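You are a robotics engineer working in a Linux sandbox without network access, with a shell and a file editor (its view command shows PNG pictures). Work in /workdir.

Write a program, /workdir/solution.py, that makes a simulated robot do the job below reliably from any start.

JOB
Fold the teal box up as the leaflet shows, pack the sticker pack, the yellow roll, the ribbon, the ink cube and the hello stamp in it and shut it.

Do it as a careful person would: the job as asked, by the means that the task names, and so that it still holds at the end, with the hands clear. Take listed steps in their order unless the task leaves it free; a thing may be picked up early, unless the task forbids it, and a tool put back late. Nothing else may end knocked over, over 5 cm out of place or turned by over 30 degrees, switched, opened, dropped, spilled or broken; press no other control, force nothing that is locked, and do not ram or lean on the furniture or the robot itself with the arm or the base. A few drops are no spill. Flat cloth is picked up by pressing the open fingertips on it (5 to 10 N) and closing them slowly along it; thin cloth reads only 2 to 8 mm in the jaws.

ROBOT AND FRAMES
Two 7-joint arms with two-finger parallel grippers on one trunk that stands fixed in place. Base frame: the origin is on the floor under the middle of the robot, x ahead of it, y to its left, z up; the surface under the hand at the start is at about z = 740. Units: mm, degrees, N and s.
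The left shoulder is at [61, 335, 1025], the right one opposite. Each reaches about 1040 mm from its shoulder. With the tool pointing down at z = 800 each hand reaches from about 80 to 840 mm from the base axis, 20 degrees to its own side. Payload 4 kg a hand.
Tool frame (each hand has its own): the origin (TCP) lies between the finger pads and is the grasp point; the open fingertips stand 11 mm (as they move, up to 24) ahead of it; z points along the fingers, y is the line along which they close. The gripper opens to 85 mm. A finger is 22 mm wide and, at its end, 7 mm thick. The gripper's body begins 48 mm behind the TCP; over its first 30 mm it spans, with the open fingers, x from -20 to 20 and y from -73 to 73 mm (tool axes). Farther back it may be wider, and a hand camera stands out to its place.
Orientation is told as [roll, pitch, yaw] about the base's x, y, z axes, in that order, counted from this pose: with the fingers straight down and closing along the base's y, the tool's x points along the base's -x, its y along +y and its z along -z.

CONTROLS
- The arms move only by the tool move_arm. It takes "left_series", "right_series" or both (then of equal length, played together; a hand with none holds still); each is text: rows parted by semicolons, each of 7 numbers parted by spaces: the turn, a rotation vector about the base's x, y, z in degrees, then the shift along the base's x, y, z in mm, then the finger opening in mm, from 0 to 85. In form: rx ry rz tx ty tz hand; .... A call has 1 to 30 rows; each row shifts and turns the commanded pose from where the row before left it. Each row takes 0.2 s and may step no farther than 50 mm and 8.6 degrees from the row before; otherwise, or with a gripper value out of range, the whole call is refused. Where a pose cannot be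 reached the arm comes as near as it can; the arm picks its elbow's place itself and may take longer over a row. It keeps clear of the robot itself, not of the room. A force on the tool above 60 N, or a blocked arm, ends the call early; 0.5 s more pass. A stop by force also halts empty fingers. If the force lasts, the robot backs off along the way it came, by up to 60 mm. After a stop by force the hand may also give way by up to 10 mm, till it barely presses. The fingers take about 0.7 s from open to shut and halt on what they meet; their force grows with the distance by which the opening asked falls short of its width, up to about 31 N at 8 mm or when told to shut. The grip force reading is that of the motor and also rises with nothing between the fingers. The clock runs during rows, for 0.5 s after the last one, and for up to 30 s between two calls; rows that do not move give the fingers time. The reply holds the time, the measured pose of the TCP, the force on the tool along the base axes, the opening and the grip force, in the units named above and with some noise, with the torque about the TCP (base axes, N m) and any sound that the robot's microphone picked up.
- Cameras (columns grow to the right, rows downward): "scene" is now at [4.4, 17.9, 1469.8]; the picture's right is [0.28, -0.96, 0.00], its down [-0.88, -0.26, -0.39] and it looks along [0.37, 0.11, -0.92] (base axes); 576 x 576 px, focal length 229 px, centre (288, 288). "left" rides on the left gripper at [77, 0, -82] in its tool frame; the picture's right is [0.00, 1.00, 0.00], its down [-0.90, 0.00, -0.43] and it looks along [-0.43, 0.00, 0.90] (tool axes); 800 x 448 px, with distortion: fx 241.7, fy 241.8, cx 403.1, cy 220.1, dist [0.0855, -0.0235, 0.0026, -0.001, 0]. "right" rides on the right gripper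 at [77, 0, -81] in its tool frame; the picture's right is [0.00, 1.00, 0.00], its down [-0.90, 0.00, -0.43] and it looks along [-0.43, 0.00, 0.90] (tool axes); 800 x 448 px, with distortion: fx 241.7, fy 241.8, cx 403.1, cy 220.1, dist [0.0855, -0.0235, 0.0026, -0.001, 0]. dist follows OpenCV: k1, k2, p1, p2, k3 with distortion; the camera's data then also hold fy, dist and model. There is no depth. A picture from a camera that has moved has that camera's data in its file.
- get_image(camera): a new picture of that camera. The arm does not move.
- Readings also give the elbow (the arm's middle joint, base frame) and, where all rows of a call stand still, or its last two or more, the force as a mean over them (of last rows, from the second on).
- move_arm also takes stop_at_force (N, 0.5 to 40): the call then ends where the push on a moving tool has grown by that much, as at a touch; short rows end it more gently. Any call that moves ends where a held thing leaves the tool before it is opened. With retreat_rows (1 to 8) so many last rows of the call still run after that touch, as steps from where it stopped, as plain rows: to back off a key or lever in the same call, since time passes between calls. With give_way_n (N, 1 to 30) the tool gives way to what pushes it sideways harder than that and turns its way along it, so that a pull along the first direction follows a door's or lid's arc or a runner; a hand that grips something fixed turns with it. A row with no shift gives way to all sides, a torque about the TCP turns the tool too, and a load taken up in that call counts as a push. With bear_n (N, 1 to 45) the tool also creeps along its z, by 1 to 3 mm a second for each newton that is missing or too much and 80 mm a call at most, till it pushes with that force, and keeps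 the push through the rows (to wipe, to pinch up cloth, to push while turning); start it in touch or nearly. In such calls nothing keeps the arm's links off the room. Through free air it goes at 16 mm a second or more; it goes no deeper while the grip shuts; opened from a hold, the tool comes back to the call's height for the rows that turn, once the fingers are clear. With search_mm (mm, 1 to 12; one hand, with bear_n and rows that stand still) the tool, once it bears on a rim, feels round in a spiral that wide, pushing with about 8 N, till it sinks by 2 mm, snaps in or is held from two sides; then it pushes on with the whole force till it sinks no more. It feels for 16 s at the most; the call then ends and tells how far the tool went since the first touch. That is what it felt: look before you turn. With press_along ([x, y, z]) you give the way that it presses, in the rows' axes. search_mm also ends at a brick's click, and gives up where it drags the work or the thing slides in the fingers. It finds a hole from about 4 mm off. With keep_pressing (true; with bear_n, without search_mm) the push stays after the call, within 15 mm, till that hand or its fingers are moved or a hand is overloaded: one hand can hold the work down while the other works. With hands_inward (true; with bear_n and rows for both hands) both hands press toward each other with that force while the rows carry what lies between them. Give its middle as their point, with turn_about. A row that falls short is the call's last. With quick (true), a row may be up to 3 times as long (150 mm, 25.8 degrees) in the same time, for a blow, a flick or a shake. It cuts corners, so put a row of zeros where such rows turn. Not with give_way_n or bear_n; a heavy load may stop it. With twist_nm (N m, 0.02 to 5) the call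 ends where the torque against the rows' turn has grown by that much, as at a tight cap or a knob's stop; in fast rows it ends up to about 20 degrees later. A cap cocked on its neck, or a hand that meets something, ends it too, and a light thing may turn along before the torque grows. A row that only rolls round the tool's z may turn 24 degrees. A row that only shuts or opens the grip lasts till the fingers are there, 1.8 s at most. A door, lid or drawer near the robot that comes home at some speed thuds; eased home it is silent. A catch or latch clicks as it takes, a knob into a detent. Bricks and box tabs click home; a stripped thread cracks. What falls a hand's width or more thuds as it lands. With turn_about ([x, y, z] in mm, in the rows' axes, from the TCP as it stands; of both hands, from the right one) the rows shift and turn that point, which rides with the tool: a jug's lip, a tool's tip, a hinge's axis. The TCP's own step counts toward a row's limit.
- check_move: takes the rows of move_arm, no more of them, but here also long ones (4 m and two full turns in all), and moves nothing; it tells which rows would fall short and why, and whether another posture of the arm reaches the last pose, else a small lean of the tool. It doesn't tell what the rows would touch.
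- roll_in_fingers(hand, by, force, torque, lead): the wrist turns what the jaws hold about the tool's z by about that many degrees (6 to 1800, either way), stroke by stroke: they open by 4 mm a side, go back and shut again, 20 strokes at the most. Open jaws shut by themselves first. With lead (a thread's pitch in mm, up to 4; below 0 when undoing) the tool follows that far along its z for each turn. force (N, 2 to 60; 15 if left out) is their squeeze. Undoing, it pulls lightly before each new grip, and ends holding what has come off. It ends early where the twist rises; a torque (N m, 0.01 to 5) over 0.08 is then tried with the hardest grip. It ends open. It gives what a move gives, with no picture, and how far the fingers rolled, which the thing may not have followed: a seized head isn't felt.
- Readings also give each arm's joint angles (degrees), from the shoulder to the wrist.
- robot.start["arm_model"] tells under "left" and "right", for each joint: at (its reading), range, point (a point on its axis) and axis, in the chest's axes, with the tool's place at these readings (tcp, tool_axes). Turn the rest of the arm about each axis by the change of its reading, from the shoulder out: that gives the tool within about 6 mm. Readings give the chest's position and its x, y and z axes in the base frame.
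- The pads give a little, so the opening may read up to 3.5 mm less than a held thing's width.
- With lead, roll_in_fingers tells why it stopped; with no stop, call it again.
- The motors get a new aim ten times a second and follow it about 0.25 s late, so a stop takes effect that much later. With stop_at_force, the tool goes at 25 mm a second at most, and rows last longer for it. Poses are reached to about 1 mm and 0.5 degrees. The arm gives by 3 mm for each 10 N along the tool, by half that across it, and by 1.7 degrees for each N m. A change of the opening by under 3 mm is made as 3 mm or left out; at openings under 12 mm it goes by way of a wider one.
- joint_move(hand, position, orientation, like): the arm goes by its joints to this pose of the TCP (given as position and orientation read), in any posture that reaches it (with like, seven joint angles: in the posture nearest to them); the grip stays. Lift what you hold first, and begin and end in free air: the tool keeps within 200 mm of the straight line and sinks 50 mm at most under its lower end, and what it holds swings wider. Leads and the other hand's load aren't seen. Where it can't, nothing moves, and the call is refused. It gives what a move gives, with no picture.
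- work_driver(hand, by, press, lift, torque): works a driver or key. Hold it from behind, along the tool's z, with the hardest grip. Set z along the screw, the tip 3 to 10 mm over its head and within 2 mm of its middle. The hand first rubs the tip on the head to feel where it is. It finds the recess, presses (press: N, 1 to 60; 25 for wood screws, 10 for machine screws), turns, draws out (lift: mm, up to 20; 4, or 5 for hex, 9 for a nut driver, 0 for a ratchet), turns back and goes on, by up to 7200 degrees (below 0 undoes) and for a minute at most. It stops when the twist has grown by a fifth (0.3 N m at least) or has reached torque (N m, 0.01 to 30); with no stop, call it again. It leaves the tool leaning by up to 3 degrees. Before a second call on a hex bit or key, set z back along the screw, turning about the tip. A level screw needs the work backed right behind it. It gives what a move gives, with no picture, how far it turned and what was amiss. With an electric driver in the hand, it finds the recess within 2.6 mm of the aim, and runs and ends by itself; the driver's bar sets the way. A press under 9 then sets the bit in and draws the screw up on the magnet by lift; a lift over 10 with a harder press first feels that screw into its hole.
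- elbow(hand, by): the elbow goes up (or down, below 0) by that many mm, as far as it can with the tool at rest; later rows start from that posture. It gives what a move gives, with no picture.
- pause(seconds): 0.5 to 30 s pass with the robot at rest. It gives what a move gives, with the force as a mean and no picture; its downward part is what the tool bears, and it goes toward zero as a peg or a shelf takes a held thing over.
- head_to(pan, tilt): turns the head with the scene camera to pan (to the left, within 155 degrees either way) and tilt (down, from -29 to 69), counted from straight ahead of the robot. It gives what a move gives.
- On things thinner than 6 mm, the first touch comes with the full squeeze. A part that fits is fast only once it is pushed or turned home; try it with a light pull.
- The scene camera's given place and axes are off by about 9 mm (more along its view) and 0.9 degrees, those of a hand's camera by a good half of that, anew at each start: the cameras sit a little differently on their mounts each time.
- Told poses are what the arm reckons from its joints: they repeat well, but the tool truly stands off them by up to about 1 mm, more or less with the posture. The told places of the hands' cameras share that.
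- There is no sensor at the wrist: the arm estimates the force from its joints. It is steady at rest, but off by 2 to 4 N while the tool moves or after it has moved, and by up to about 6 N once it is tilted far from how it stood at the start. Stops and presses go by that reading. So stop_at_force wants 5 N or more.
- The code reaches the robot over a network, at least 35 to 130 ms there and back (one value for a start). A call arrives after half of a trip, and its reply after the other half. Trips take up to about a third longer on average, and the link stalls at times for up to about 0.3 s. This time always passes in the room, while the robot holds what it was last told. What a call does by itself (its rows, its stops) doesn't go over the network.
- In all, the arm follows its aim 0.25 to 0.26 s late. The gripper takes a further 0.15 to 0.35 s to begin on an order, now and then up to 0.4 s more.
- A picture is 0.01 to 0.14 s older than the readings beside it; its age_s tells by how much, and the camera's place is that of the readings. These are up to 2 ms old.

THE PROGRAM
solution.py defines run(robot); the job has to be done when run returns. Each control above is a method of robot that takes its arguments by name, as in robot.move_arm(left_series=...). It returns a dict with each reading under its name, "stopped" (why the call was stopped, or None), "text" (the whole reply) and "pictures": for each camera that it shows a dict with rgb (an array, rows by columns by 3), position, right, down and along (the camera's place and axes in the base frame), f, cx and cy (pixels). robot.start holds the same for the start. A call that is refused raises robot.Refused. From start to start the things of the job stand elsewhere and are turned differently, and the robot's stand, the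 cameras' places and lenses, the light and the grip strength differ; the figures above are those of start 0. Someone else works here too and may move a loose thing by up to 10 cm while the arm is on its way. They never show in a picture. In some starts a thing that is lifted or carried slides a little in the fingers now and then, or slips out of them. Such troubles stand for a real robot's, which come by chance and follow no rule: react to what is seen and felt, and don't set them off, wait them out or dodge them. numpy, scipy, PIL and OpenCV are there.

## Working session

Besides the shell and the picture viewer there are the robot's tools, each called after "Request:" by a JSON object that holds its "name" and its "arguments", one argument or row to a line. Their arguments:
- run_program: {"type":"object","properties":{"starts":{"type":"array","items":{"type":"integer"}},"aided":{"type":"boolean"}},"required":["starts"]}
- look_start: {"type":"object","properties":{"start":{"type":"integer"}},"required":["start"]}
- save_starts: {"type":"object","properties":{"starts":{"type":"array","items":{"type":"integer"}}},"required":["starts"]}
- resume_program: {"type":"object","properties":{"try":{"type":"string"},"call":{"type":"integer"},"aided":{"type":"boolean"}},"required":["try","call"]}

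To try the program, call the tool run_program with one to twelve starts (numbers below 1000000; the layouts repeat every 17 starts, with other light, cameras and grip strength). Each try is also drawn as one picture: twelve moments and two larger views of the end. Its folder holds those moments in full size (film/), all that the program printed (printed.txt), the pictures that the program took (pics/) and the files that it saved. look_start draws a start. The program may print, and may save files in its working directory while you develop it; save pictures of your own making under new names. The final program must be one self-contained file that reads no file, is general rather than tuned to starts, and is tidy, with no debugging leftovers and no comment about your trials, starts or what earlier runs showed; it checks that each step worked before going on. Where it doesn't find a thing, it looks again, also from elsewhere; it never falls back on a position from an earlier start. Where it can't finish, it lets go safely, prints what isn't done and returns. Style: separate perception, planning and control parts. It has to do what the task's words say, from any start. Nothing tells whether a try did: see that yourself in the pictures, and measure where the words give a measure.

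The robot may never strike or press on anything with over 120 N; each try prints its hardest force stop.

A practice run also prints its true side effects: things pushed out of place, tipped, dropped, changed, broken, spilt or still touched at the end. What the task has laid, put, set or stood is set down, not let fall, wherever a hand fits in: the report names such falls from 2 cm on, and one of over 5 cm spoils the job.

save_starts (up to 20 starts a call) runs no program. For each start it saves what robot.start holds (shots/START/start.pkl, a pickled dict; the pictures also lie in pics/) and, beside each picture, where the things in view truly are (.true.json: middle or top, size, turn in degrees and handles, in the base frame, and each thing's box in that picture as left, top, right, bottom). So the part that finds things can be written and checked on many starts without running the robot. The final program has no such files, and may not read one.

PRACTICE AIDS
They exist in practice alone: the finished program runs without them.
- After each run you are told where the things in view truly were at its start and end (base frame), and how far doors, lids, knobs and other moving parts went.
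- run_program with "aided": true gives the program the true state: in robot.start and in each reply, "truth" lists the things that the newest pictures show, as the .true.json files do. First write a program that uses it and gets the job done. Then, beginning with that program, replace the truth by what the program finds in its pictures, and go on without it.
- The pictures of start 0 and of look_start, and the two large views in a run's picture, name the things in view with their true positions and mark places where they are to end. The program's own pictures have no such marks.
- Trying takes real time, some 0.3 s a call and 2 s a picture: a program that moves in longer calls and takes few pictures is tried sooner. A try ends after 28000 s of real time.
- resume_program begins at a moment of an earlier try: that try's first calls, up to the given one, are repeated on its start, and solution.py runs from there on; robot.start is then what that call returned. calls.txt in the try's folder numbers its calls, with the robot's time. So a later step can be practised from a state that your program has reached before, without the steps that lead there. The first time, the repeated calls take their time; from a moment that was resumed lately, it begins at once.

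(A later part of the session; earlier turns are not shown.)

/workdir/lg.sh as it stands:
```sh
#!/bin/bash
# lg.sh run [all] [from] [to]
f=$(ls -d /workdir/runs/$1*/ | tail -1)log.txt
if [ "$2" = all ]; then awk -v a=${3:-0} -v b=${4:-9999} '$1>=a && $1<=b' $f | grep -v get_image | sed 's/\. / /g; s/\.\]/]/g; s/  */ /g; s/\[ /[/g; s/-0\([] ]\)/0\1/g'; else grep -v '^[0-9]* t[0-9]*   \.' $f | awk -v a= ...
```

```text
truly, at the start (base frame, mm): teal box middle [334.0, -245.0, 741.0], turned 174.0 degrees; sticker pack middle [455.0, 145.0, 748.0], turned -26.0 degrees; teal box inside top [334.0, -247.0, 743.0], turned 174.0 degrees; yellow roll middle [429.0, -4.0, 751.0], turned -74.0 degrees; ribbon middle [294.0, 213.0, 749.0], turned 107.0 degrees; ink cube middle [487.0, 256.0, 749.0], turned -124.0 degrees; hello stamp middle [365.0, 143.0, 750.0], turned -179.0 degrees; black thumb nut middle [450.0, 400.0, 867.0], turned -90.0 degrees; teal box leaflet middle [659.0, -166.0, 873.0], turned -84.0 degrees; white drive gear middle [450.0, 400.0, 853.0], turned -90.0 degrees; orange collar middle [450.0, 400.0, 841.0], turned -90.0 degrees; ball bearing middle [450.0, 400.0, 829.0], turned -90.0 degrees; brass sleeve middle [450.0, 400.0, 815.0], turned -90.0 degrees; green guide wheel middle [450.0, 400.0, 801.0], turned -90.0 degrees; teal box left front ear middle [453.0, -150.0, 741.0], turned to -0.0 degrees (shut 90.0, open 0.0); new roller middle [400.0, 280.0, 754.0], turned -90.0 degrees
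truly, at the end (base frame, mm): teal box middle [381.0, -247.0, 741.0], turned -179.0 degrees; teal box inside top [381.0, -249.0, 743.0], turned -179.0 degrees; teal box wall top middle [380.0, -169.0, 787.0], turned to 81.1 degrees (shut 90.0, open 0.0); teal box front wall middle [380.0, -165.0, 764.0], turned to 89.4 degrees (shut 90.0, open 0.0); teal box inner wall middle [380.0, -172.0, 765.0], turned to 97.9 degrees (shut 90.0, open 0.0); teal box lid flap middle [380.0, -177.0, 768.0], turned to 87.1 degrees (shut 90.0, open 0.0); teal box left front ear middle [439.0, -168.0, 764.0], turned to 89.6 degrees (shut 90.0, open 0.0); teal box lid middle [381.0, -254.0, 786.0], turned to 92.5 degrees (shut 90.0, open 0.0); teal box right lid wing middle [302.0, -252.0, 769.0], turned to 98.5 degrees (shut 90.0, open 0.0); teal box right side middle [294.0, -248.0, 764.0], turned to 89.1 degrees (shut 90.0, open 0.0); teal box left side middle [468.0, -246.0, 764.0], turned to 89.1 degrees (shut 90.0, open 0.0); teal box back wall middle [382.0, -330.0, 764.0], turned to 87.5 degrees (shut 90.0, open 0.0); teal box leaflet middle [659.0, -166.0, 873.0], turned -84.0 degrees; new roller middle [400.0, 280.0, 754.0], turned -90.0 degrees
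truly, parts that move: teal box left front ear turns from 90 (shut) to 0 (open) degrees: -0 at the start, -62.5 to 152 on the way, 89.6 at the end; teal box lid turns from 90 (shut) to 0 (open) degrees: 0 at the start, -0.2 to 92.5 on the way, 92.5 at the end; teal box back wall turns from 90 (shut) to 0 (open) degrees: -0 at the start, -0.6 to 91.3 on the way, 87.5 at the end; teal box inner wall turns from 90 (shut) to 0 (open) degrees: 0 at the start, 0 to 127.1 on the way, 97.9 at the end; teal box left lid wing turns from 90 (shut) to 0 (open) degrees: 0 at the start, 0 to 165 on the way, 92.3 at the end; teal box wall top turns from 90 (shut) to 0 (open) degrees: -0 at the start, -0 to 82.4 on the way, 81.1 at the end; teal box left back ear turns from 90 (shut) to 0 (open) degrees: 0 at the start, -62.5 to 161.4 on the way, 89.6 at the end; teal box right lid wing turns from 90 (shut) to 0 (open) degrees: 0 at the start, 0 to 170.3 on the way, 98.5 at the end
done t=789

start 91: the program ran to its end; ended at 882 s after 391 calls; force stops 0; side effects: none; picture: runs/091_start91/film.png
truly, at the start (base frame, mm): teal box middle [420.0, -298.0, 741.0], turned 169.0 degrees; sticker pack middle [594.0, -22.0, 748.0], turned -63.0 degrees; teal box inside top [420.0, -300.0, 743.0], turned 169.0 degrees; yellow roll middle [438.0, 22.0, 751.0], turned -90.0 degrees; ribbon middle [494.0, -77.0, 749.0], turned -168.0 degrees; ink cube middle [692.0, 47.0, 749.0], turned 15.0 degrees; hello stamp middle [509.0, 117.0, 750.0], turned 163.0 degrees; black thumb nut middle [550.0, 300.0, 867.0], turned -90.0 degrees; white drive gear middle [550.0, 300.0, 853.0], turned -90.0 degrees; teal box left back ear middle [508.0, -421.0, 741.0],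 turned to 0.0 degrees (shut 90.0, open 0.0); orange collar middle [550.0, 300.0, 841.0], turned -90.0 degrees; teal box back wall middle [401.0, -401.0, 741.0], turned to -0.0 degrees (shut 90.0, open 0.0); ball bearing middle [550.0, 300.0, 829.0], turned -90.0 degrees; teal box left side middle [528.0, -319.0, 741.0], turned to 0.0 degrees (shut 90.0, open 0.0); new roller middle [500.0, 180.0, 754.0], turned -90.0 degrees; brass sleeve middle [550.0, 300.0, 815.0], turned -90.0 degrees
truly, at the end (base frame, mm): teal box middle [449.0, -228.0, 741.0], turned -179.0 degrees; teal box inside top [449.0, -230.0, 743.0], turned -179.0 degrees; teal box wall top middle [448.0, -150.0, 787.0], turned to 76.3 degrees (shut 90.0, open 0.0); teal box front wall middle [448.0, -147.0, 764.0], turned to 89.5 degrees (shut 90.0, open 0.0); teal box inner wall middle [448.0, -154.0, 766.0], turned to 102.5 degrees (shut 90.0, open 0.0); teal box lid flap middle [448.0, -158.0, 769.0], turned to 87.2 degrees (shut 90.0, open 0.0); teal box left front ear middle [506.0, -149.0, 764.0], turned to 89.6 degrees (shut 90.0, open 0.0); teal box lid middle [449.0, -235.0, 787.0], turned to 92.3 degrees (shut 90.0, open 0.0); teal box right lid wing middle [370.0, -234.0, 770.0], turned to 98.3 degrees (shut 90.0, open 0.0); teal box right side middle [362.0, -230.0, 764.0], turned to 89.1 degrees (shut 90.0, open 0.0); teal box left side middle [536.0, -227.0, 764.0], turned to 89.1 degrees (shut 90.0, open 0.0); teal box back wall middle [451.0, -311.0, 764.0], turned to 87.4 degrees (shut 90.0, open 0.0); new roller middle [500.0, 180.0, 754.0], turned -90.0 degrees; teal box leaflet middle [777.0, -305.0, 873.0], turned -90.0 degrees; black thumb nut middle [550.0, 300.0, 867.0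], turned -90.0 degrees; white drive gear middle [550.0, 300.0, 853.0], turned -90.0 degrees
truly, parts that move: teal box left back ear turns from 90 (shut) to 0 (open) degrees: 0 at the start, -57.2 to 158.1 on the way, 89.7 at the end; teal box back wall turns from 90 (shut) to 0 (open) degrees: -0 at the start, -0.1 to 91.1 on the way, 87.4 at the end; teal box left side turns from 90 (shut) to 0 (open) degrees: 0 at the start, 0 to 154.7 on the way, 89.1 at the end; teal box inner wall turns from 90 (shut) to 0 (open) degrees: 0 at the start, 0 to 123.1 on the way, 102.5 at the end; teal box wall top turns from 90 (shut) to 0 (open) degrees: -0 at the start, -0 to 79.9 on the way, 76.3 at the end; teal box lid turns from 90 (shut) to 0 (open) degrees: 0 at the start, -0.3 to 92.3 on the way, 92.3 at the end; teal box front wall turns from 90 (shut) to 0 (open) degrees: -0 at the start, -0.2 to 108.5 on the way, 89.5 at the end; teal box right lid wing turns from 90 (shut) to 0 (open) degrees: 0 at the start, 0 to 170 on the way, 98.3 at the end
locking the front wall: the doubled wall is not between the fingers
done t=882

start 93: the program ran to its end; ended at 783 s after 341 calls; force stops 0; side effects: none; picture: runs/091_start93/film.png
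truly, at the start (base frame, mm): teal box middle [396.0, -181.0, 741.0], turned 154.0 degrees; sticker pack middle [339.0, 145.0, 748.0], turned 164.0 degrees; teal box inside top [395.0, -183.0, 743.0], turned 154.0 degrees; yellow roll middle [640.0, 68.0, 751.0], turned -149.0 degrees; ribbon middle [535.0, 94.0, 749.0], turned -159.0 degrees; ink cube middle [298.0, 14.0, 749.0], turned -171.0 degrees; hello stamp middle [398.0, 58.0, 750.0], turned -44.0 degrees; black thumb nut middle [500.0, 400.0, 867.0], turned -90.0 degrees; white drive gear middle [500.0, 400.0, 853.0], turned -90.0 degrees; orange collar middle [500.0, 400.0, 841.0], turned -90.0 degrees; ball bearing middle [500.0, 400.0, 829.0], turned -90.0 degrees; new roller middle [450.0, 280.0, 754.0], turned -90.0 degrees; brass sleeve middle [500.0, 400.0, 815.0], turned -90.0 degrees; green guide wheel middle [500.0, 400.0, 801.0], turned -90.0 degrees; worn roller middle [500.0, 400.0, 782.0], turned -90.0 degrees; teal box left side middle [493.0, -230.0, 741.0], turned to 0.0 degrees (shut 90.0, open 0.0)
truly, at the end (base frame, mm): teal box middle [417.0, -225.0, 741.0], turned -177.0 degrees; teal box inside top [417.0, -227.0, 743.0], turned -177.0 degrees; teal box wall top middle [413.0, -147.0, 787.0], turned to 80.4 degrees (shut 90.0, open 0.0); teal box front wall middle [412.0, -143.0, 764.0], turned to 89.4 degrees (shut 90.0, open 0.0); teal box inner wall middle [413.0, -150.0, 765.0], turned to 98.6 degrees (shut 90.0, open 0.0); teal box lid flap middle [413.0, -155.0, 769.0], turned to 87.5 degrees (shut 90.0, open 0.0); teal box left front ear middle [471.0, -143.0, 764.0], turned to 89.6 degrees (shut 90.0, open 0.0); teal box lid middle [417.0, -232.0, 787.0], turned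 to 92.1 degrees (shut 90.0, open 0.0); teal box right lid wing middle [335.0, -233.0, 770.0], turned to 90.5 degrees (shut 90.0, open 0.0); teal box right side middle [330.0, -230.0, 764.0], turned to 89.1 degrees (shut 90.0, open 0.0); teal box left lid wing middle [499.0, -224.0, 770.0], turned to 90.7 degrees (shut 90.0, open 0.0); teal box left side middle [504.0, -220.0, 764.0], turned to 89.1 degrees (shut 90.0, open 0.0); teal box back wall middle [422.0, -307.0, 764.0], turned to 87.7 degrees (shut 90.0, open 0.0); teal box leaflet middle [726.0, -207.0, 873.0], turned -92.0 degrees; new roller middle [450.0, 280.0, 754.0], turned -90.0 degrees
truly, parts that move: teal box left side turns from 90 (shut) to 0 (open) degrees: 0 at the start, 0 to 150.2 on the way, 89.1 at the end; teal box lid turns from 90 (shut) to 0 (open) degrees: -0 at the start, -0.2 to 92.1 on the way, 92.1 at the end; teal box back wall turns from 90 (shut) to 0 (open) degrees: -0 at the start, -0.1 to 91.2 on the way, 87.7 at the end; teal box inner wall turns from 90 (shut) to 0 (open) degrees: 0 at the start, 0 to 108.4 on the way, 98.6 at the end; teal box wall top turns from 90 (shut) to 0 (open) degrees: -0 at the start, -0 to 98.3 on the way, 80.4 at the end; teal box left lid wing turns from 90 (shut) to 0 (open) degrees: 0 at the start, 0 to 162.9 on the way, 90.7 at the end; teal box front wall turns from 90 (shut) to 0 (open) degrees: -0 at the start, -0.2 to 90.8 on the way, 89.4 at the end; teal box right lid wing turns from 90 (shut) to 0 (open) degrees: 0 at the start, 0 to 162.5 on the way, 90.5 at the end
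done t=783

start 94: the program ran to its end; ended at 797 s after 340 calls; force stops 0; side effects: none; picture: runs/091_start94/film.png
truly, at the start (base frame, mm): teal box middle [376.0, -192.0, 741.0], turned -176.0 degrees; sticker pack middle [473.0, 83.0, 748.0], turned -174.0 degrees; teal box inside top [376.0, -194.0, 743.0], turned -176.0 degrees; yellow roll middle [307.0, 186.0, 751.0], turned -172.0 degrees; ribbon middle [432.0, 206.0, 749.0], turned -9.0 degrees; ink cube middle [358.0, 81.0, 749.0], turned -38.0 degrees; hello stamp middle [298.0, 79.0, 750.0], turned 76.0 degrees; teal box leaflet middle [664.0, -269.0, 873.0], turned -87.0 degrees; teal box left side middle [485.0, -184.0, 741.0], turned to 0.0 degrees (shut 90.0, open 0.0); teal box left back ear middle [492.0, -288.0, 741.0], turned to 0.0 degrees (shut 90.0, open 0.0); teal box back wall middle [384.0, -296.0, 741.0], turned to -0.0 degrees (shut 90.0, open 0.0); teal box left front ear middle [477.0, -78.0, 741.0], turned to -0.0 degrees (shut 90.0, open 0.0); teal box left lid wing middle [490.0, -390.0, 741.0], turned to 0.0 degrees (shut 90.0, open 0.0); black thumb nut middle [450.0, 400.0, 867.0], turned -90.0 degrees; white drive gear middle [450.0, 400.0, 853.0], turned -90.0 degrees; teal box front wall middle [368.0, -88.0, 741.0], turned to -0.0 degrees (shut 90.0, open 0.0)
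truly, at the end (base frame, mm): teal box middle [374.0, -241.0, 741.0], turned -178.0 degrees; teal box inside top [374.0, -243.0, 743.0], turned -178.0 degrees; teal box wall top middle [371.0, -163.0, 787.0], turned to 85.8 degrees (shut 90.0, open 0.0); teal box front wall middle [370.0, -160.0, 764.0], turned to 89.4 degrees (shut 90.0, open 0.0); teal box inner wall middle [371.0, -167.0, 765.0], turned to 93.3 degrees (shut 90.0, open 0.0); teal box lid flap middle [371.0, -171.0, 767.0], turned to 86.6 degrees (shut 90.0, open 0.0); teal box left front ear middle [429.0, -160.0, 764.0], turned to 89.6 degrees (shut 90.0, open 0.0); teal box lid middle [374.0, -248.0, 786.0], turned to 93.0 degrees (shut 90.0, open 0.0); teal box right lid wing middle [292.0, -249.0, 769.0], turned to 90.1 degrees (shut 90.0, open 0.0); teal box left lid wing middle [456.0, -242.0, 769.0], turned to 91.2 degrees (shut 90.0, open 0.0); teal box right side middle [287.0, -245.0, 764.0], turned to 89.2 degrees (shut 90.0, open 0.0); teal box left side middle [461.0, -238.0, 764.0], turned to 89.2 degrees (shut 90.0, open 0.0); teal box back wall middle [378.0, -324.0, 764.0], turned to 87.4 degrees (shut 90.0, open 0.0); teal box left back ear middle [439.0, -317.0, 764.0], turned to 89.4 degrees (shut 90.0, open 0.0); teal box leaflet middle [664.0, -269.0, 873.0], turned -87.0 degrees; new roller middle [400.0, 280.0, 754.0], turned -90.0 degrees
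truly, parts that move: teal box left side turns from 90 (shut) to 0 (open) degrees: 0 at the start, 0 to 148.4 on the way, 89.2 at the end; teal box left back ear turns from 90 (shut) to 0 (open) degrees: 0 at the start, -34.3 to 155 on the way, 89.4 at the end; teal box back wall turns from 90 (shut) to 0 (open) degrees: -0 at the start, -0.1 to 91.1 on the way, 87.4 at the end; teal box left front ear turns from 90 (shut) to 0 (open) degrees: -0 at the start, -34.3 to 149.8 on the way, 89.6 at the end; teal box left lid wing turns from 90 (shut) to 0 (open) degrees: 0 at the start, 0 to 163.3 on the way, 91.2 at the end; teal box front wall turns from 90 (shut) to 0 (open) degrees: -0 at the start, -0.2 to 90.7 on the way, 89.4 at the end; teal box lid turns from 90 (shut) to 0 (open) degrees: 0 at the start, -0.3 to 93 on the way, 93 at the end; teal box inner wall turns from 90 (shut) to 0 (open) degrees: 0 at the start, 0 to 109.7 on the way, 93.3 at the end
done t=797

start 95: the program ran to its end; ended at 812 s after 342 calls; force stops 0; side effects: none; picture: runs/091_start95/film.png
truly, at the start (base frame, mm): teal box middle [504.0, -100.0, 741.0], turned 147.0 degrees; sticker pack middle [373.0, 98.0, 748.0], turned -100.0 degrees; teal box inside top [503.0, -101.0, 743.0], turned 147.0 degrees; yellow roll middle [621.0, 199.0, 751.0], turned 56.0 degrees; ribbon middle [515.0, 188.0, 749.0], turned -36.0 degrees; ink cube middle [587.0, 317.0, 749.0], turned -132.0 degrees; hello stamp middle [439.0, 266.0, 750.0], turned 104.0 degrees; black thumb nut middle [550.0, 450.0, 867.0], turned -90.0 degrees; white drive gear middle [550.0, 450.0, 853.0], turned -90.0 degrees; orange collar middle [550.0, 450.0, 841.0], turned -90.0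 degrees; teal box right side middle [412.0, -40.0, 741.0], turned to 0.0 degrees (shut 90.0, open 0.0); ball bearing middle [550.0, 450.0, 829.0], turned -90.0 degrees; new roller middle [500.0, 330.0, 754.0], turned -90.0 degrees; brass sleeve middle [550.0, 450.0, 815.0], turned -90.0 degrees; teal box right front ear middle [471.0, 49.0, 741.0], turned to -0.0 degrees (shut 90.0, open 0.0); teal box front wall middle [561.0, -12.0, 741.0], turned to -0.0 degrees (shut 90.0, open 0.0)
truly, at the end (base frame, mm): teal box middle [449.0, -228.0, 741.0], turned -179.0 degrees; teal box inside top [449.0, -230.0, 743.0], turned -179.0 degrees; teal box wall top middle [447.0, -150.0, 787.0], turned to 79.4 degrees (shut 90.0, open 0.0); teal box front wall middle [447.0, -147.0, 764.0], turned to 89.5 degrees (shut 90.0, open 0.0); teal box lid flap middle [447.0, -158.0, 771.0], turned to 88.1 degrees (shut 90.0, open 0.0); teal box inner wall middle [447.0, -154.0, 766.0], turned to 99.5 degrees (shut 90.0, open 0.0); teal box left front ear middle [505.0, -149.0, 765.0], turned to 89.6 degrees (shut 90.0, open 0.0); teal box lid middle [449.0, -235.0, 788.0], turned to 91.4 degrees (shut 90.0, open 0.0); teal box left lid wing middle [528.0, -230.0, 771.0], turned to 99.0 degrees (shut 90.0, open 0.0); teal box right lid wing middle [368.0, -234.0, 771.0], turned to 92.5 degrees (shut 90.0, open 0.0); teal box right side middle [362.0, -230.0, 764.0], turned to 89.0 degrees (shut 90.0, open 0.0); teal box left side middle [536.0, -227.0, 764.0], turned to 89.0 degrees (shut 90.0, open 0.0); teal box back wall middle [450.0, -311.0, 764.0], turned to 87.6 degrees (shut 90.0, open 0.0); teal box leaflet middle [774.0, -138.0, 873.0], turned -90.0 degrees; new roller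 middle [500.0, 330.0, 754.0], turned -90.0 degrees
truly, parts that move: teal box right side turns from 90 (shut) to 0 (open) degrees: 0 at the start, 0 to 153.1 on the way, 89 at the end; teal box right front ear turns from 90 (shut) to 0 (open) degrees: -0 at the start, -52.1 to 151.3 on the way, 89.6 at the end; teal box front wall turns from 90 (shut) to 0 (open) degrees: -0 at the start, -0.2 to 90.6 on the way, 89.5 at the end; teal box lid turns from 90 (shut) to 0 (open) degrees: 0 at the start, -0.2 to 91.4 on the way, 91.4 at the end; teal box back wall turns from 90 (shut) to 0 (open) degrees: -0 at the start, -0.1 to 91.1 on the way, 87.6 at the end; teal box inner wall turns from 90 (shut) to 0 (open) degrees: 0 at the start, 0 to 110.4 on the way, 99.5 at the end; teal box wall top turns from 90 (shut) to 0 (open) degrees: -0 at the start, -0 to 97.8 on the way, 79.4 at the end; teal box right lid wing turns from 90 (shut) to 0 (open) degrees: 0 at the start, 0 to 165 on the way, 92.5 at the end
done t=812

start 96: the program ran to its end; ended at 792 s after 336 calls; force stops 0; side effects: none; picture: runs/091_start96/film.png
truly, at the start (base frame, mm): teal box middle [414.0, -60.0, 741.0], turned -179.0 degrees; sticker pack middle [435.0, 315.0, 748.0], turned 164.0 degrees; teal box inside top [414.0, -61.0, 743.0], turned -179.0 degrees; yellow roll middle [379.0, 222.0, 751.0], turned 50.0 degrees; ribbon middle [534.0, 252.0, 749.0], turned -29.0 degrees; ink cube middle [320.0, 315.0, 749.0], turned 119.0 degrees; hello stamp middle [255.0, 129.0, 750.0], turned 14.0 degrees; black thumb nut middle [450.0, 500.0, 867.0], turned -90.0 degrees; white drive gear middle [450.0, 500.0, 853.0], turned -90.0 degrees; brass sleeve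 middle [450.0, 500.0, 815.0], turned -90.0 degrees; teal box front wall middle [411.0, 45.0, 741.0], turned to -0.0 degrees (shut 90.0, open 0.0); teal box right side middle [305.0, -62.0, 741.0], turned to 0.0 degrees (shut 90.0, open 0.0); teal box wall top middle [411.0, 70.0, 741.0], turned to -0.0 degrees (shut 90.0, open 0.0); teal box right front ear middle [302.0, 44.0, 741.0], turned to -0.0 degrees (shut 90.0, open 0.0); green guide wheel middle [450.0, 500.0, 801.0], turned -90.0 degrees; teal box inner wall middle [410.0, 96.0, 741.0], turned to 0.0 degrees (shut 90.0, open 0.0)
truly, at the end (base frame, mm): teal box middle [398.0, -236.0, 741.0], turned 179.0 degrees; teal box inside top [398.0, -237.0, 743.0], turned 179.0 degrees; teal box wall top middle [399.0, -157.0, 787.0], turned to 85.6 degrees (shut 90.0, open 0.0); teal box front wall middle [399.0, -154.0, 764.0], turned to 89.4 degrees (shut 90.0, open 0.0); teal box inner wall middle [399.0, -161.0, 765.0], turned to 93.5 degrees (shut 90.0, open 0.0); teal box lid flap middle [399.0, -165.0, 768.0], turned to 87.1 degrees (shut 90.0, open 0.0); teal box left front ear middle [457.0, -158.0, 764.0], turned to 89.6 degrees (shut 90.0, open 0.0); teal box lid middle [398.0, -243.0, 786.0], turned to 92.5 degrees (shut 90.0, open 0.0); teal box right lid wing middle [317.0, -239.0, 769.0], turned to 91.9 degrees (shut 90.0, open 0.0); teal box right side middle [311.0, -235.0, 764.0], turned to 89.1 degrees (shut 90.0, open 0.0); teal box left side middle [485.0, -236.0, 764.0], turned to 89.1 degrees (shut 90.0, open 0.0); teal box back wall middle [397.0, -318.0, 764.0], turned to 87.6 degrees (shut 90.0, open 0.0); teal box leaflet middle [680.0, -11.0, 873.0], turned -91.0 degrees
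truly, parts that move: teal box front wall turns from 90 (shut) to 0 (open) degrees: -0 at the start, -0.2 to 90.6 on the way, 89.4 at the end; teal box right side turns from 90 (shut) to 0 (open) degrees: 0 at the start, 0 to 156.9 on the way, 89.1 at the end; teal box wall top turns from 90 (shut) to 0 (open) degrees: -0 at the start, -0 to 98 on the way, 85.6 at the end; teal box right front ear turns from 90 (shut) to 0 (open) degrees: -0 at the start, -64.7 to 152.6 on the way, 89.6 at the end; teal box inner wall turns from 90 (shut) to 0 (open) degrees: 0 at the start, 0 to 109.7 on the way, 93.5 at the end; teal box lid turns from 90 (shut) to 0 (open) degrees: 0 at the start, -0.4 to 92.5 on the way, 92.5 at the end; teal box back wall turns from 90 (shut) to 0 (open) degrees: -0 at the start, -0.1 to 91.2 on the way, 87.6 at the end; teal box right lid wing turns from 90 (shut) to 0 (open) degrees: 0 at the start, 0 to 164.3 on the way, 91.9 at the end
done t=792
```

```bash
cd /workdir; for s in 79 84 85 86; do echo == $s; n=$(grep "not between the fingers" runs/091_start$s/log.txt | grep packing | head -1 | cut -d' ' -f1); ./lg.sh 091_start$s all $((n-7)) $((n+12)) | grep -v " M " | sed 's/ r \[.*//' | cut -c1-200; done
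```

```text
== 79
261 t645 fly 1496 l [-45 0 150] F[0 -1 0] w85.1
262 t645 T left roll [-16.5 -40.3 -1.6] e[-0.6 0.2 0 ] pack [30.8 22.6 -0.1] e[-1.1 1.4 0.5]
262 t645 ===== 9 packing the ribbon
263 t653 fly 1496 l [152 484 105] F[0 -1 0] w64.0
264 t653 T left ribbon [152.3 483.2 -1.6] e[-0.5 0.2 0 ]
265 t656 fly 1496 l [151 483 106] F[0 0 0] w64.0
266 t657 pick 2040 l [151 482 60] F[0 0 0] w64.0
267 t659 pick 2041 l [152 484 30] F[1 -1 -1] w64.0
268 t661 pick 2045 l [152 484 30] F[0 -1 -2] w33.3
268 t661 !! packing the ribbon: it is not between the fingers
269 t664 release 1689 l [152 484 212] F[0 0 0] w33.3
270 t669 fly 1496 l [0 149 212] F[-1 0 1] w0.0
273 t673 fly 1496 l [1 150 212] F[-1 -1 1] w0.0
274 t675 fly 1496 l [-44 0 150] F[0 1 0] w84.7
275 t675 T left roll [-16.4 -40.3 -1.6] e[-0.5 0 0 ] pack [30.9 22.3 -1.6] e[-1 1 -1]
276 t683 fly 1496 l [152 485 106] F[0 0 -1] w64.0
277 t683 T left ribbon [70.3 432 -1.6] e[0.9 0.6 0 ]
278 t690 fly 1496 l [71 433 106] F[0 0 -2] w64.0
279 t690 T left ribbon [68.7 432.1 -1.6] e[-0.7 0.6 0 ] cube [-60.4 552.1 -64.6] e[-1.1 0 -2 ]
280 t693 fly 1496 l [69 433 106] F[-1 0 -2] w64.0
== 84
272 t657 fly 1496 l [-45 -1 151] F[0 0 0] w85.1
273 t657 T left ribbon [-47.5 -1 0 ] e[-1.5 -0.4 0 ] cube [-42.9 41.9 -1.5] e[0.2 -0.5 -1.5] roll [-16.9 -41.5 0 ] e[-1.9 -0.9 0 ] pack [33.2 23 0 ] e[-0.8 -0.4 0 ]
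273 t657 ===== 11 packing the hello stamp
274 t665 fly 1496 l [-42 233 104] F[1 0 1] w52.5
275 t665 T left stamp [-47.1 232.1 10.5] e[0.9 -0.3 -0.5]
276 t667 fly 1496 l [-41 233 105] F[0 1 0] w52.5
277 t668 pick 2040 l [-42 233 59] F[0 0 1] w52.5
278 t670 pick 2041 l [-43 233 31] F[0 0 1] w52.5
279 t672 pick 2045 l [-42 233 31] F[1 0 0] w21.1
279 t672 !! packing the hello stamp: it is not between the fingers
280 t676 release 1689 l [-42 232 212] F[1 0 -1] w21.1
281 t681 fly 1496 l [1 150 212] F[0 0 2] w0.0
284 t684 fly 1496 l [1 151 212] F[0 0 1] w0.0
285 t687 fly 1496 l [-44 0 150] F[0 1 1] w85.1
286 t687 T left ribbon [-47.5 -0.9 0 ] e[-1.2 -0.7 0 ] cube [-43.1 42 -1.5] e[0.1 -0.7 -1.5] roll [-17 -41.3 0 ] e[-1.7 -1 0 ] pack [33.3 23.2 0 ] e[-0.4 -0.5 0 ]
287 t695 fly 1496 l [-40 234 104] F[0 1 0] w52.5
288 t696 fly 1501 l [-43 234 105] F[1 0 2] w52.5
289 t696 T left stamp [15.2 253.1 15 ] e[-0.7 0.4 -1 ]
290 t700 fly 1496 l [19 254 105] F[1 1 -1] w52.5
291 t700 T left stamp [16.6 253.1 15 ] e[0.7 0.4 -1 ]
== 85
260 t644 fly 1496 l [-45 1 150] F[-1 1 2] w85.2
261 t644 T left pack [29.8 23 0 ] e[-1.6 0 0 ]
261 t644 ===== 8 packing the yellow roll
262 t651 fly 1496 l [97 480 105] F[0 1 1] w69.1
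263 t651 T left roll [96.9 478.4 -3 ] e[-0.1 -0.8 0 ] stamp [-58.1 574.6 10.5] e[0.1 -1.7 -0.5]
264 t655 fly 1496 l [98 479 106] F[-1 1 1] w68.8
265 t656 pick 2040 l [98 480 60] F[-2 0 1] w69.1
266 t658 pick 2041 l [97 478 31] F[-1 1 1] w69.1
267 t660 pick 2045 l [96 478 31] F[-1 1 1] w38.1
267 t660 !! packing the yellow roll: it is not between the fingers
268 t663 release 1689 l [96 478 211] F[-1 1 1] w38.1
269 t667 fly 1496 l [-1 150 210] F[0 1 1] w0.0
272 t670 fly 1496 l [-1 150 210] F[0 0 1] w0.0
273 t672 fly 1496 l [-46 0 150] F[-1 1 1] w85.2
274 t672 T left pack [29.8 22.9 0 ] e[-1.9 0.1 0 ]
275 t680 fly 1496 l [96 478 106] F[-1 0 2] w69.1
276 t680 T left roll [32.6 453 -3 ] e[0.7 -0.2 0 ]
277 t684 fly 1496 l [32 453 106] F[0 0 1] w69.1
278 t684 T left cube [-16.7 408 -12 ] e[0.7 -0.8 1 ] roll [32.3 452.9 -3 ] e[0.3 -0.4 0 ] stamp [-58 574.6 10.5] e[-0.2 -1.5 -0.5]
279 t687 fly 1496 l [32 453 106] F[0 0 1] w69.1
== 86
307 t762 fly 1496 l [-46 -1 150] F[1 -2 -1] w85.2
308 t762 T left roll [-16.4 -40.8 -0.8] e[-1.6 -1.2 0 ] pack [28.4 22 0.7] e[-0.6 -0.8 0.5]
308 t762 ===== 9 packing the ribbon
309 t768 fly 1496 l [64 298 105] F[1 -1 0] w64.4
310 t768 T left ribbon [64.3 298.3 -0.8] e[-0.4 -0.1 0 ]
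311 t771 fly 1496 l [63 298 105] F[1 -1 0] w64.4
312 t772 pick 2040 l [63 298 59] F[1 -1 0] w64.4
313 t774 pick 2041 l [64 298 31] F[1 -1 -1] w64.4
314 t776 pick 2045 l [64 298 31] F[1 -1 -1] w33.1
314 t776 !! packing the ribbon: it is not between the fingers
315 t779 release 1689 l [64 298 210] F[1 -1 0] w33.1
316 t781 fly 1496 l [0 149 209] F[1 0 0] w0.0
319 t784 fly 1496 l [0 149 210] F[1 0 0] w0.0
320 t786 fly 1496 l [-46 0 150] F[1 -1 -1] w84.8
321 t786 T left roll [-16.4 -40.9 -0.8] e[-1.5 -1.2 0 ] pack [28.9 21.9 0.7] e[-0.1 -0.9 0.5]
322 t792 fly 1496 l [64 298 105] F[1 0 0] w64.0
323 t792 T left ribbon [-18.1 326.7 -0.8] e[-0.3 -0.7 0 ]
324 t796 fly 1496 l [-19 326 105] F[1 -1 -1] w64.0
325 t796 T left ribbon [-18.9 327.1 -0.8] e[-1.1 -0.3 0 ]
326 t799 fly 1496 l [-19 326 105] F[1 -1 0] w64.0
```

View /workdir/runs/091_start86/film.png

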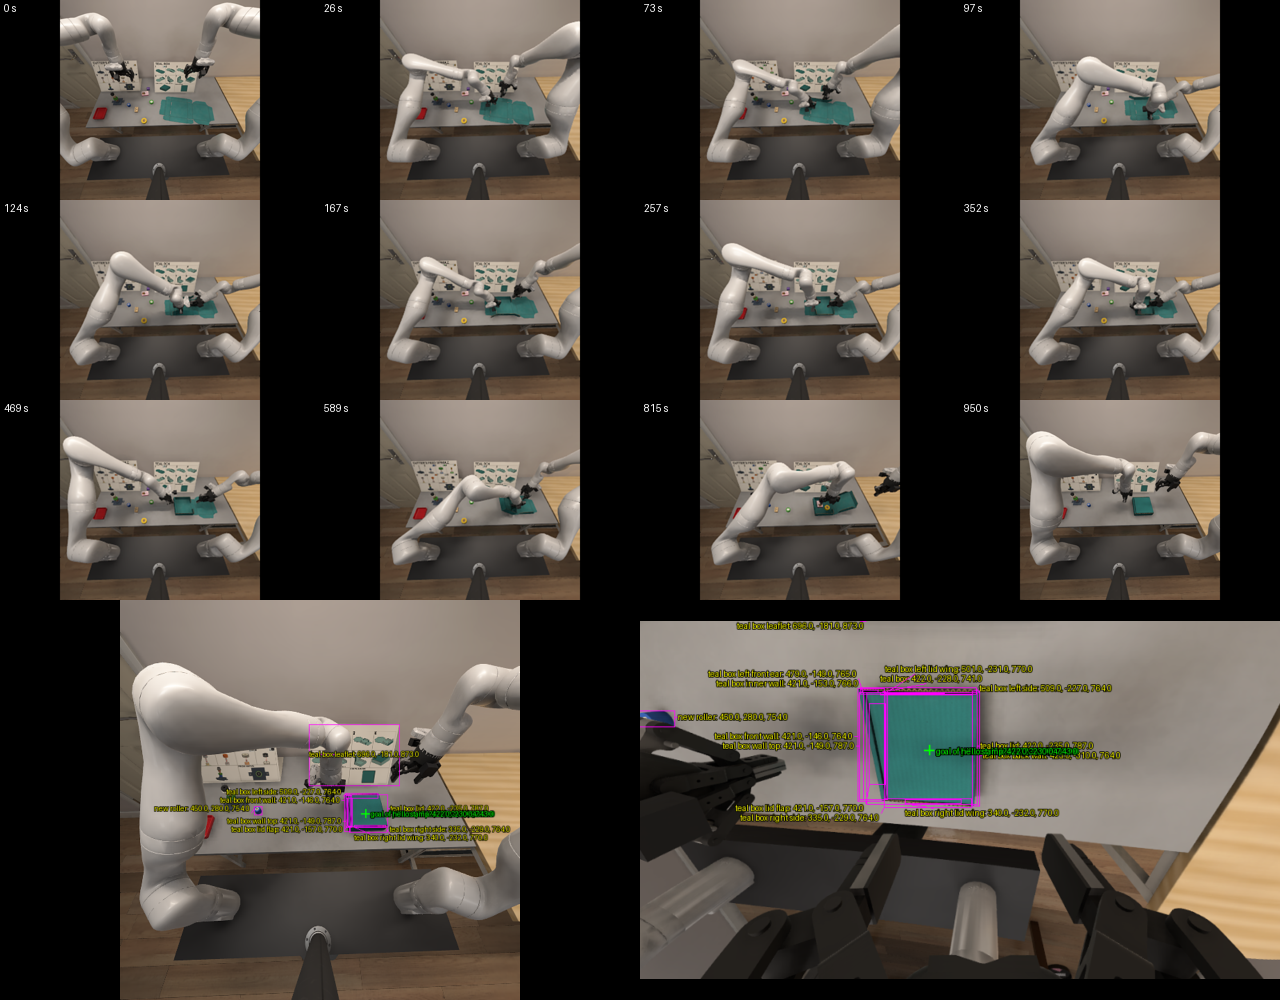

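```bash
cd /workdir; sed -n 1,300p src/p1_perception.py; sed -n 308,345p src/p2_planning.py; python3 -m pyflakes --version 2>&1 | head -1
```

```text
# ======================================================================================
# Perception
# ======================================================================================

class View:
    """A picture with its camera.  `mount` corrects the told camera: turn, shift, edge bleed."""

    def __init__(self, camera, picture, mount=None):
        self.camera = camera
        self.rgb = np.asarray(picture['rgb'], np.float32)
        self.told_position = vec(*picture['position'])
        axes = np.array([picture['right'], picture['down'], picture['along']], float).T
        self.told_axes = Rotation.from_matrix(axes).as_matrix()
        self.focal = vec(picture['f'], picture.get('fy') or picture['f'])
        self.centre = vec(picture['cx'], picture['cy'])
        dist = picture.get('dist')
        self.dist = np.zeros(5) if dist is None else vec(*dist)
        self.set_mount(np.zeros(7) if mount is None else mount)

    def set_mount(self, mount):
        self.axes = self.told_axes @ rotation(mount[:3])
        self.position = self.told_position + self.told_axes @ mount[3:6]
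        self.bleed = mount[6]

    def project(self, points):
        """Pixels of points; those out of the lens's field land far outside the picture."""
        local = (np.asarray(points, float) - self.position) @ self.axes
        depth = np.maximum(local[..., 2], 1e-3)
        x, y = local[..., 0] / depth, local[..., 1] / depth
        r2 = np.minimum(x * x + y * y, 3.6)
        k1, k2, p1, p2, k3 = self.dist
        radial = 1 + r2 * (k1 + r2 * (k2 + r2 * k3))
        bent = np.stack([x * radial + 2 * p1 * x * y + p2 * (r2 + 2 * x * x),
                         y * radial + 2 * p2 * x * y + p1 * (r2 + 2 * y * y)], -1)
        return np.where(r2[..., None] < 3.6, self.centre + self.focal * bent, -1e4)

    def rays(self, pixels):
        matrix = np.array([[self.focal[0], 0, self.centre[0]], [0, self.focal[1], self.centre[1]], [0, 0, 1]])
        flat = cv2.undistortPoints(np.asarray(pixels, float).reshape(-1, 1, 2), matrix, self.dist)[:, 0]
        return np.c_[flat, np.ones(len(flat))] @ self.axes.T

    def on_plane(self, pixels, z):
        rays = self.rays(pixels)
        return self.position + rays * ((z - self.position[2]) / np.minimum(rays[:, 2], -1e-3))[:, None]

    def shows(self, pixels, margin=2):
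        size = vec(*self.rgb.shape[1::-1])
        return ((pixels >= margin) & (pixels <= size - 1 - margin)).all(-1)

    def colours(self, pixels):
        pixels = np.asarray(pixels, np.float32)
        grid = pixels.reshape(-1, pixels.shape[-2], 2)
        found = cv2.remap(self.rgb, grid[..., 0], grid[..., 1], cv2.INTER_LINEAR)
        return found.reshape(*pixels.shape[:-1], 3)


class Plan:
    """A view redrawn on a level plane, its rows along the base's x and its columns along y."""

    def __init__(self, view, corner, size, z, step):
        self.view, self.corner, self.z, self.step = view, vec(*corner), z, step
        self.x, self.y = np.meshgrid(*(c + np.arange(0.0, s, step) for c, s in zip(corner, size)), indexing='ij')
        self.rgb = view.colours(view.project(np.stack([self.x, self.y, np.full_like(self.x, z)], -1)))

    def place(self, cells):
        """The x and y of OpenCV points (column, row)."""
        return self.corner + self.step * np.asarray(cells, float)[..., ::-1]

    def flatten(self, points):
        """The x and y at which the plan shows these points."""
        eye = self.view.position
        return (eye + (points - eye) * ((self.z - eye[2]) / np.minimum(points[:, 2] - eye[2], -20))[:, None])[:, :2]

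    def shadow_of(self, points):
        """The cells that the convex body with these corners covers."""
        cells = np.round(8 * (self.flatten(points) - self.corner)[:, ::-1] / self.step).astype(np.int32)
        return cv2.fillConvexPoly(np.zeros(self.x.shape, np.uint8), cv2.convexHull(cells), 1, shift=3) > 0

    def disc(self, diameter):
        cells = 2 * int(diameter / self.step / 2) + 1
        return cv2.getStructuringElement(cv2.MORPH_ELLIPSE, (cells, cells))

    def morph(self, mask, operation, diameter):
        return cv2.morphologyEx(mask.astype(np.uint8), operation, self.disc(diameter)) > 0

    def against_table(self, sample):
        """The colours divided by that of the bare table nearby, which fills most of `sample`."""
        table = np.median(self.rgb[sample], 0) + 1
        for blur in (90, 35):
            bare = is_table((self.rgb + 1) / table, 1.3).astype(np.float32)[..., None] * sample[..., None]
            size = (max(8, self.rgb.shape[1] // 4), max(8, self.rgb.shape[0] // 4))
            sums = cv2.resize(np.dstack([(self.rgb + 1) * bare + 1e-3 * table, bare + 1e-3]).astype(np.float32),
                              size, interpolation=cv2.INTER_AREA)
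            sums = cv2.resize(cv2.GaussianBlur(sums, (0, 0), blur / self.step / 4), self.rgb.shape[1::-1])
            table = sums[..., :3] / sums[..., 3:]
        return cv2.GaussianBlur(((self.rgb + 1) / table).astype(np.float32), (0, 0), 0.7)


def is_teal(rgb):
    r, g, b = np.moveaxis(rgb, -1, 0)
    return (g - r > 0.14 * (g + r) + 3) & (b > 0.62 * g) & (b < 1.3 * g)


def is_black(rgb):
    return (rgb.max(-1) < 48) & ~is_teal(rgb)


def is_table(ratio, brightest=1.2):
    """For colours relative to the table's: grey, from its own brightness down to a shadow's."""
    grey = ratio.max(-1) < 1.14 * ratio.min(-1)
    return grey & (ratio.mean(-1) > 0.6) & (ratio.mean(-1) < brightest)


def _outline_samples(step=4.0):
    """Points along each panel's outline: panel, place, outward direction, whether it is cut."""
    rows = []
    for index, (name, panel) in enumerate(PANELS.items()):
        corners = np.array(panel.outline, float)
        for a, b in zip(corners, np.roll(corners, -1, 0)):
            length = np.linalg.norm(b - a)
            along = (b - a) / length
            out = vec(along[1], -along[0])
            for s in np.arange(3, length - 2, step):
                beyond = a + s * along + 0.5 * out
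                cut = not any(cv2.pointPolygonTest(np.float32(p.outline), tuple(beyond), False) >= 0
                              for p in PANELS.values())
                rows.append((index, *(a + s * along), *out, cut))
    rows = np.array(rows)
    flat = np.zeros((len(rows), 1))
    return rows[:, 0].astype(int), np.c_[rows[:, 1:3], flat], np.c_[rows[:, 3:5], flat], rows[:, 5] > 0


EDGE_PANEL, EDGE_PLACE, EDGE_OUT, EDGE_CUT = _outline_samples()


def placed(frames, panels, points):
    """Points of the flat blank at their places on the folded box."""
    return np.einsum('nij,nj->ni', frames[0][panels], points) + frames[1][panels]


def first_hits(frames, eye, points):
    """For the rays from eye through points: the share of the way at which they first meet card."""
    nearest = np.full(len(points), np.inf)
    for panel, turn, shift in zip(PANELS.values(), *frames):
        start, rays = (eye - shift) @ turn, (points - eye) @ turn
        corners = np.array(panel.outline, float)
        sides = np.roll(corners, -1, 0) - corners
        for face in (0, CARD):
            share = (face - start[2]) / np.where(np.abs(rays[:, 2]) < 1e-9, 1e-9, rays[:, 2])
            offset = (start[:2] + rays[:, :2] * share[:, None])[:, None] - corners
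            inside = (sides[:, 0] * offset[..., 1] - sides[:, 1] * offset[..., 0] >= 0).all(1)
            nearest = np.where(inside & (share > 0), np.minimum(nearest, share), nearest)
    return nearest


class Edges(namedtuple('Edges', 'view panels places pixels normals')):
    """Points on the box's edges: their places on the blank and in a view, and their outward way."""

    def only(self, chosen):
        return Edges(self.view, *(part[chosen] for part in self[1:]))


def expected_edges(view, box):
    """The places where the view should show a teal face end at a cut or against the room."""
    frames = box.frames()
    turns = frames[0][EDGE_PANEL]
    sight = view.position - placed(frames, EDGE_PANEL, EDGE_PLACE + vec(0, 0, CARD / 2))
    distance = np.linalg.norm(sight, axis=1)
    sight = np.einsum('nij,ni->nj', turns, sight) / distance[:, None]
    places = EDGE_PLACE + np.outer(sight[:, 2] > 0, vec(0, 0, CARD))
    points = placed(frames, EDGE_PANEL, places)
    pixels = view.project(points)
    along = np.cross(vec(0, 0, 1), EDGE_OUT)
    tangents = view.project(placed(frames, EDGE_PANEL, places + along)) - pixels
    cut_width = CARD * (sight * EDGE_OUT).sum(1) * EDGE_CUT * view.focal[0] / distance
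    across = np.outer(np.sign(sight[:, 2]) * (cut_width > 0), vec(0, 0, -1))
    outward = view.project(placed(frames, EDGE_PANEL, places + EDGE_OUT + across)) - pixels
    normals = tangents[:, ::-1] * vec(1, -1) / np.maximum(np.linalg.norm(tangents, axis=1), 1e-9)[:, None]
    normals *= np.sign((normals * outward).sum(1))[:, None]
    keep = view.shows(pixels, 5) & ((np.abs(sight[:, 2]) > 0.12) | (cut_width > 1.5))
    keep &= (1 - first_hits(frames, view.position, points)) * distance < 2
    index = np.flatnonzero(keep)
    if len(index):
        beside = view.position + view.rays(pixels[index] + 3 * normals[index])
        open_air = np.isinf(first_hits(frames, view.position, beside))
        index = index[open_air | (cut_width[index] > 1.5)]
    return Edges(view, EDGE_PANEL[index], places[index], pixels[index], normals[index])


def seen_edges(edges, reach):
    """The edges moved, by up to `reach` pixels, to where teal does end in the picture."""
    if not len(edges.pixels):
        return edges
    offsets = np.arange(-reach - 7, reach + 7.1, 0.5)
    pixels = edges.pixels[:, None] + offsets[:, None] * edges.normals[:, None]
    rgb = edges.view.colours(pixels)
    level = cv2.GaussianBlur(rgb[..., 1] - rgb[..., 0], (5, 1), 1.0)

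    def shifted(values, by):
        return np.roll(values, -by, 1)

    drop = shifted(level, -2) - shifted(level, 2)
    teal, black = is_teal(rgb), is_black(rgb)
    good = (drop >= shifted(drop, -1)) & (drop > shifted(drop, 1)) & (np.abs(offsets) <= reach)
    good &= shifted(teal, -4) & shifted(teal, -7) & edges.view.shows(pixels, 4)
    good &= np.minimum(shifted(level, 3), shifted(level, 5)) < 0.35 * shifted(level, -5)
    good &= (drop > 0.35 * shifted(level, -5)) & ~(shifted(black, 8) & shifted(black, 13))
    best = np.where(good, np.abs(offsets), np.inf).argmin(1)
    rows = np.flatnonzero(good.any(1))
    before, peak, after = (drop[rows, best[rows] + k] for k in (-1, 0, 1))
    offset = offsets[best[rows]] + 0.25 * (after - before) / np.maximum(2 * peak - before - after, 1e-6)
    return Edges(edges.view, edges.panels[rows], edges.places[rows],
                 edges.pixels[rows] + offset[:, None] * edges.normals[rows], edges.normals[rows])


def edge_misses(found, box):
    frames = box.frames()
    return np.concatenate([((e.view.project(placed(frames, e.panels, e.places)) - e.pixels) * e.normals).sum(1)
                           + e.view.bleed for e in found])


def robust_step(misses, values, start, spreads, scale):
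    """One Gauss-Newton step on misses(values), held near `start` by the spreads."""
    now = misses(values)
    slopes = np.array([(misses(values + 0.02 * unit) - now) / 0.02 for unit in np.eye(len(values))]).T
    weights = 1 / (1 + (now / scale) ** 2) ** 2 / (2 * scale) ** 2
    normal = slopes.T @ (slopes * weights[:, None]) + np.diag(spreads ** -2.0)
    return values - np.linalg.solve(normal, slopes.T @ (weights * now) + (values - start) / spreads ** 2)


def fit_edges(views, build, spreads, reaches, unsure=()):
    """The values, about zero, for which the box build(values) best matches the views' edges.

    The edges of the panels named in `unsure` are left out.
    """
    values = start = np.zeros(len(spreads))
    sure = np.array([name not in unsure for name in PANELS])
    for reach in reaches:
        box, found = build(values), []
        for view in views:
            edges = expected_edges(view, box)
            found.append(seen_edges(edges.only(sure[edges.panels]), reach))
        for _ in range(2):
            values = robust_step(lambda v: edge_misses(found, build(v)), values, start,
                                 vec(*spreads), max(0.6, reach / 3))
    return values


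def calibrate(views, box):
    """The place of the flat blank and the mounts of the views' cameras, fitted together."""
    cameras = sorted({view.camera for view in views})

    def mounts(values):
        return {camera: values[3 + 7 * i:10 + 7 * i] for i, camera in enumerate(cameras)}

    def build(values):
        for view in views:
            view.set_mount(mounts(values)[view.camera])
        return box.moved(*(vec(*box[:3]) + values[:3]))

    spreads = [20, 20, 4]
    for camera in cameras:
        spreads += [0.8, 0.8, 0.8, 6, 6, 9, 0.2] if camera == 'scene' else [0.6, 0.6, 0.6, 4, 4, 6, 0.3]
    values = fit_edges(views, build, spreads, (36, 26, 18, 12, 8, 5, 3, 2, 2))
    return build(values), mounts(values)


def edge_counts(views, box, reach=2):
    """How many of the box's edge points the views show in place, and how many they should."""
    found = expected = 0
    for view in views:
        edges = expected_edges(view, box)
        if len(edges.pixels):
            edges = edges.only(~is_black(view.colours(edges.pixels - 2 * edges.normals)))
            found += len(seen_edges(edges, reach).pixels)
            expected += len(edges.pixels)
    return found, expected


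def agreement(views, box):
    found, expected = edge_counts(views, box)
    return found / (expected + 15)


def refine_box(views, box, reaches, unsure=()):
    names = [name for name, angle in box.angles.items() if abs(angle) > 2 and name not in (*unsure, *box.rigid)]

    def build(values):
        angles = {name: box.angle(name) + change for name, change in zip(names, values[3:])}
        return box.moved(*(vec(*box[:3]) + values[:3])).folded(angles)

    return build(fit_edges(views, build, [4, 4, 1.5] + [3] * len(names), reaches, unsure))


def cover_test(view, box, step=10):
    """A function that counts the spots round the box where a model of it and the view's teal disagree."""
    rows, columns = view.rgb.shape[:2]
    pixels = np.mgrid[step // 2:columns:step, step // 2:rows:step].reshape(2, -1).T


def lid_path(back, lid):
    """From beside the open lid to half shut."""
    distance, lean, gap = (140, 38, 14) if lid < 20 else (100, 40, 20)
    start = lid_pusher(back - 2, lid - 2, distance, lean, gap)
    rising = [lid_pusher(b, lid, np.interp(b, (74, 85, 90), (142, 130, 115)) if lid < 20 else 100, 39)
              for b in (*range(int(back), 88, 6), 90)]
    closing = [lid_pusher(90, a, max(88, 115 - 1.2 * a), 40) for a in range(int(lid) + 5, 50, 5)]
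    return start, rising + closing + [braced_pusher(52)]


def flap_pusher(lid, flap):
    """The shut fingertips against the flap's outside, but no lower than the top of the box."""
    along, out = vec(0, sind(lid + flap), cosd(lid + flap)), vec(0, -cosd(lid + flap), sind(lid + flap))
    point = lid_point(90, lid, 151, 0) + 29 * along + CARD / 2 * out
    return tips_at((0, point[1] + 11.5, max(52, point[2])), (260, 0, 2))


def lid_choices():
    ajar = [{'back': back, 'lid': lid, 'flap': 62} for back in range(38, 91, 7) for lid in range(0, 85, 7)]
    return ajar + [{'back': 88, 'lid': lid, 'flap': 86} for lid in range(76, 98, 3)]


def headroom(box, choices=(), least=200):
    """A height at which the hands are clear of the box, whichever way it has sprung."""
    top = max(np.vstack(panel_corners(box.folded(angles)))[:, 2].max() for angles in ({}, *choices))
    return max(least, top - TABLE_TOP + 48)


# ---- where to work -------------------------------------------------------------------

def foot_near(table, y0, y1):
    """The least x of a leaflet's foot between two values of y."""
    points = [point for foot in table.leaflets for point in np.linspace(*foot, 30) if y0 <= point[1] <= y1]
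    return min([point[0] for point in points], default=np.inf)
python3.13: No module named pyflakes
```

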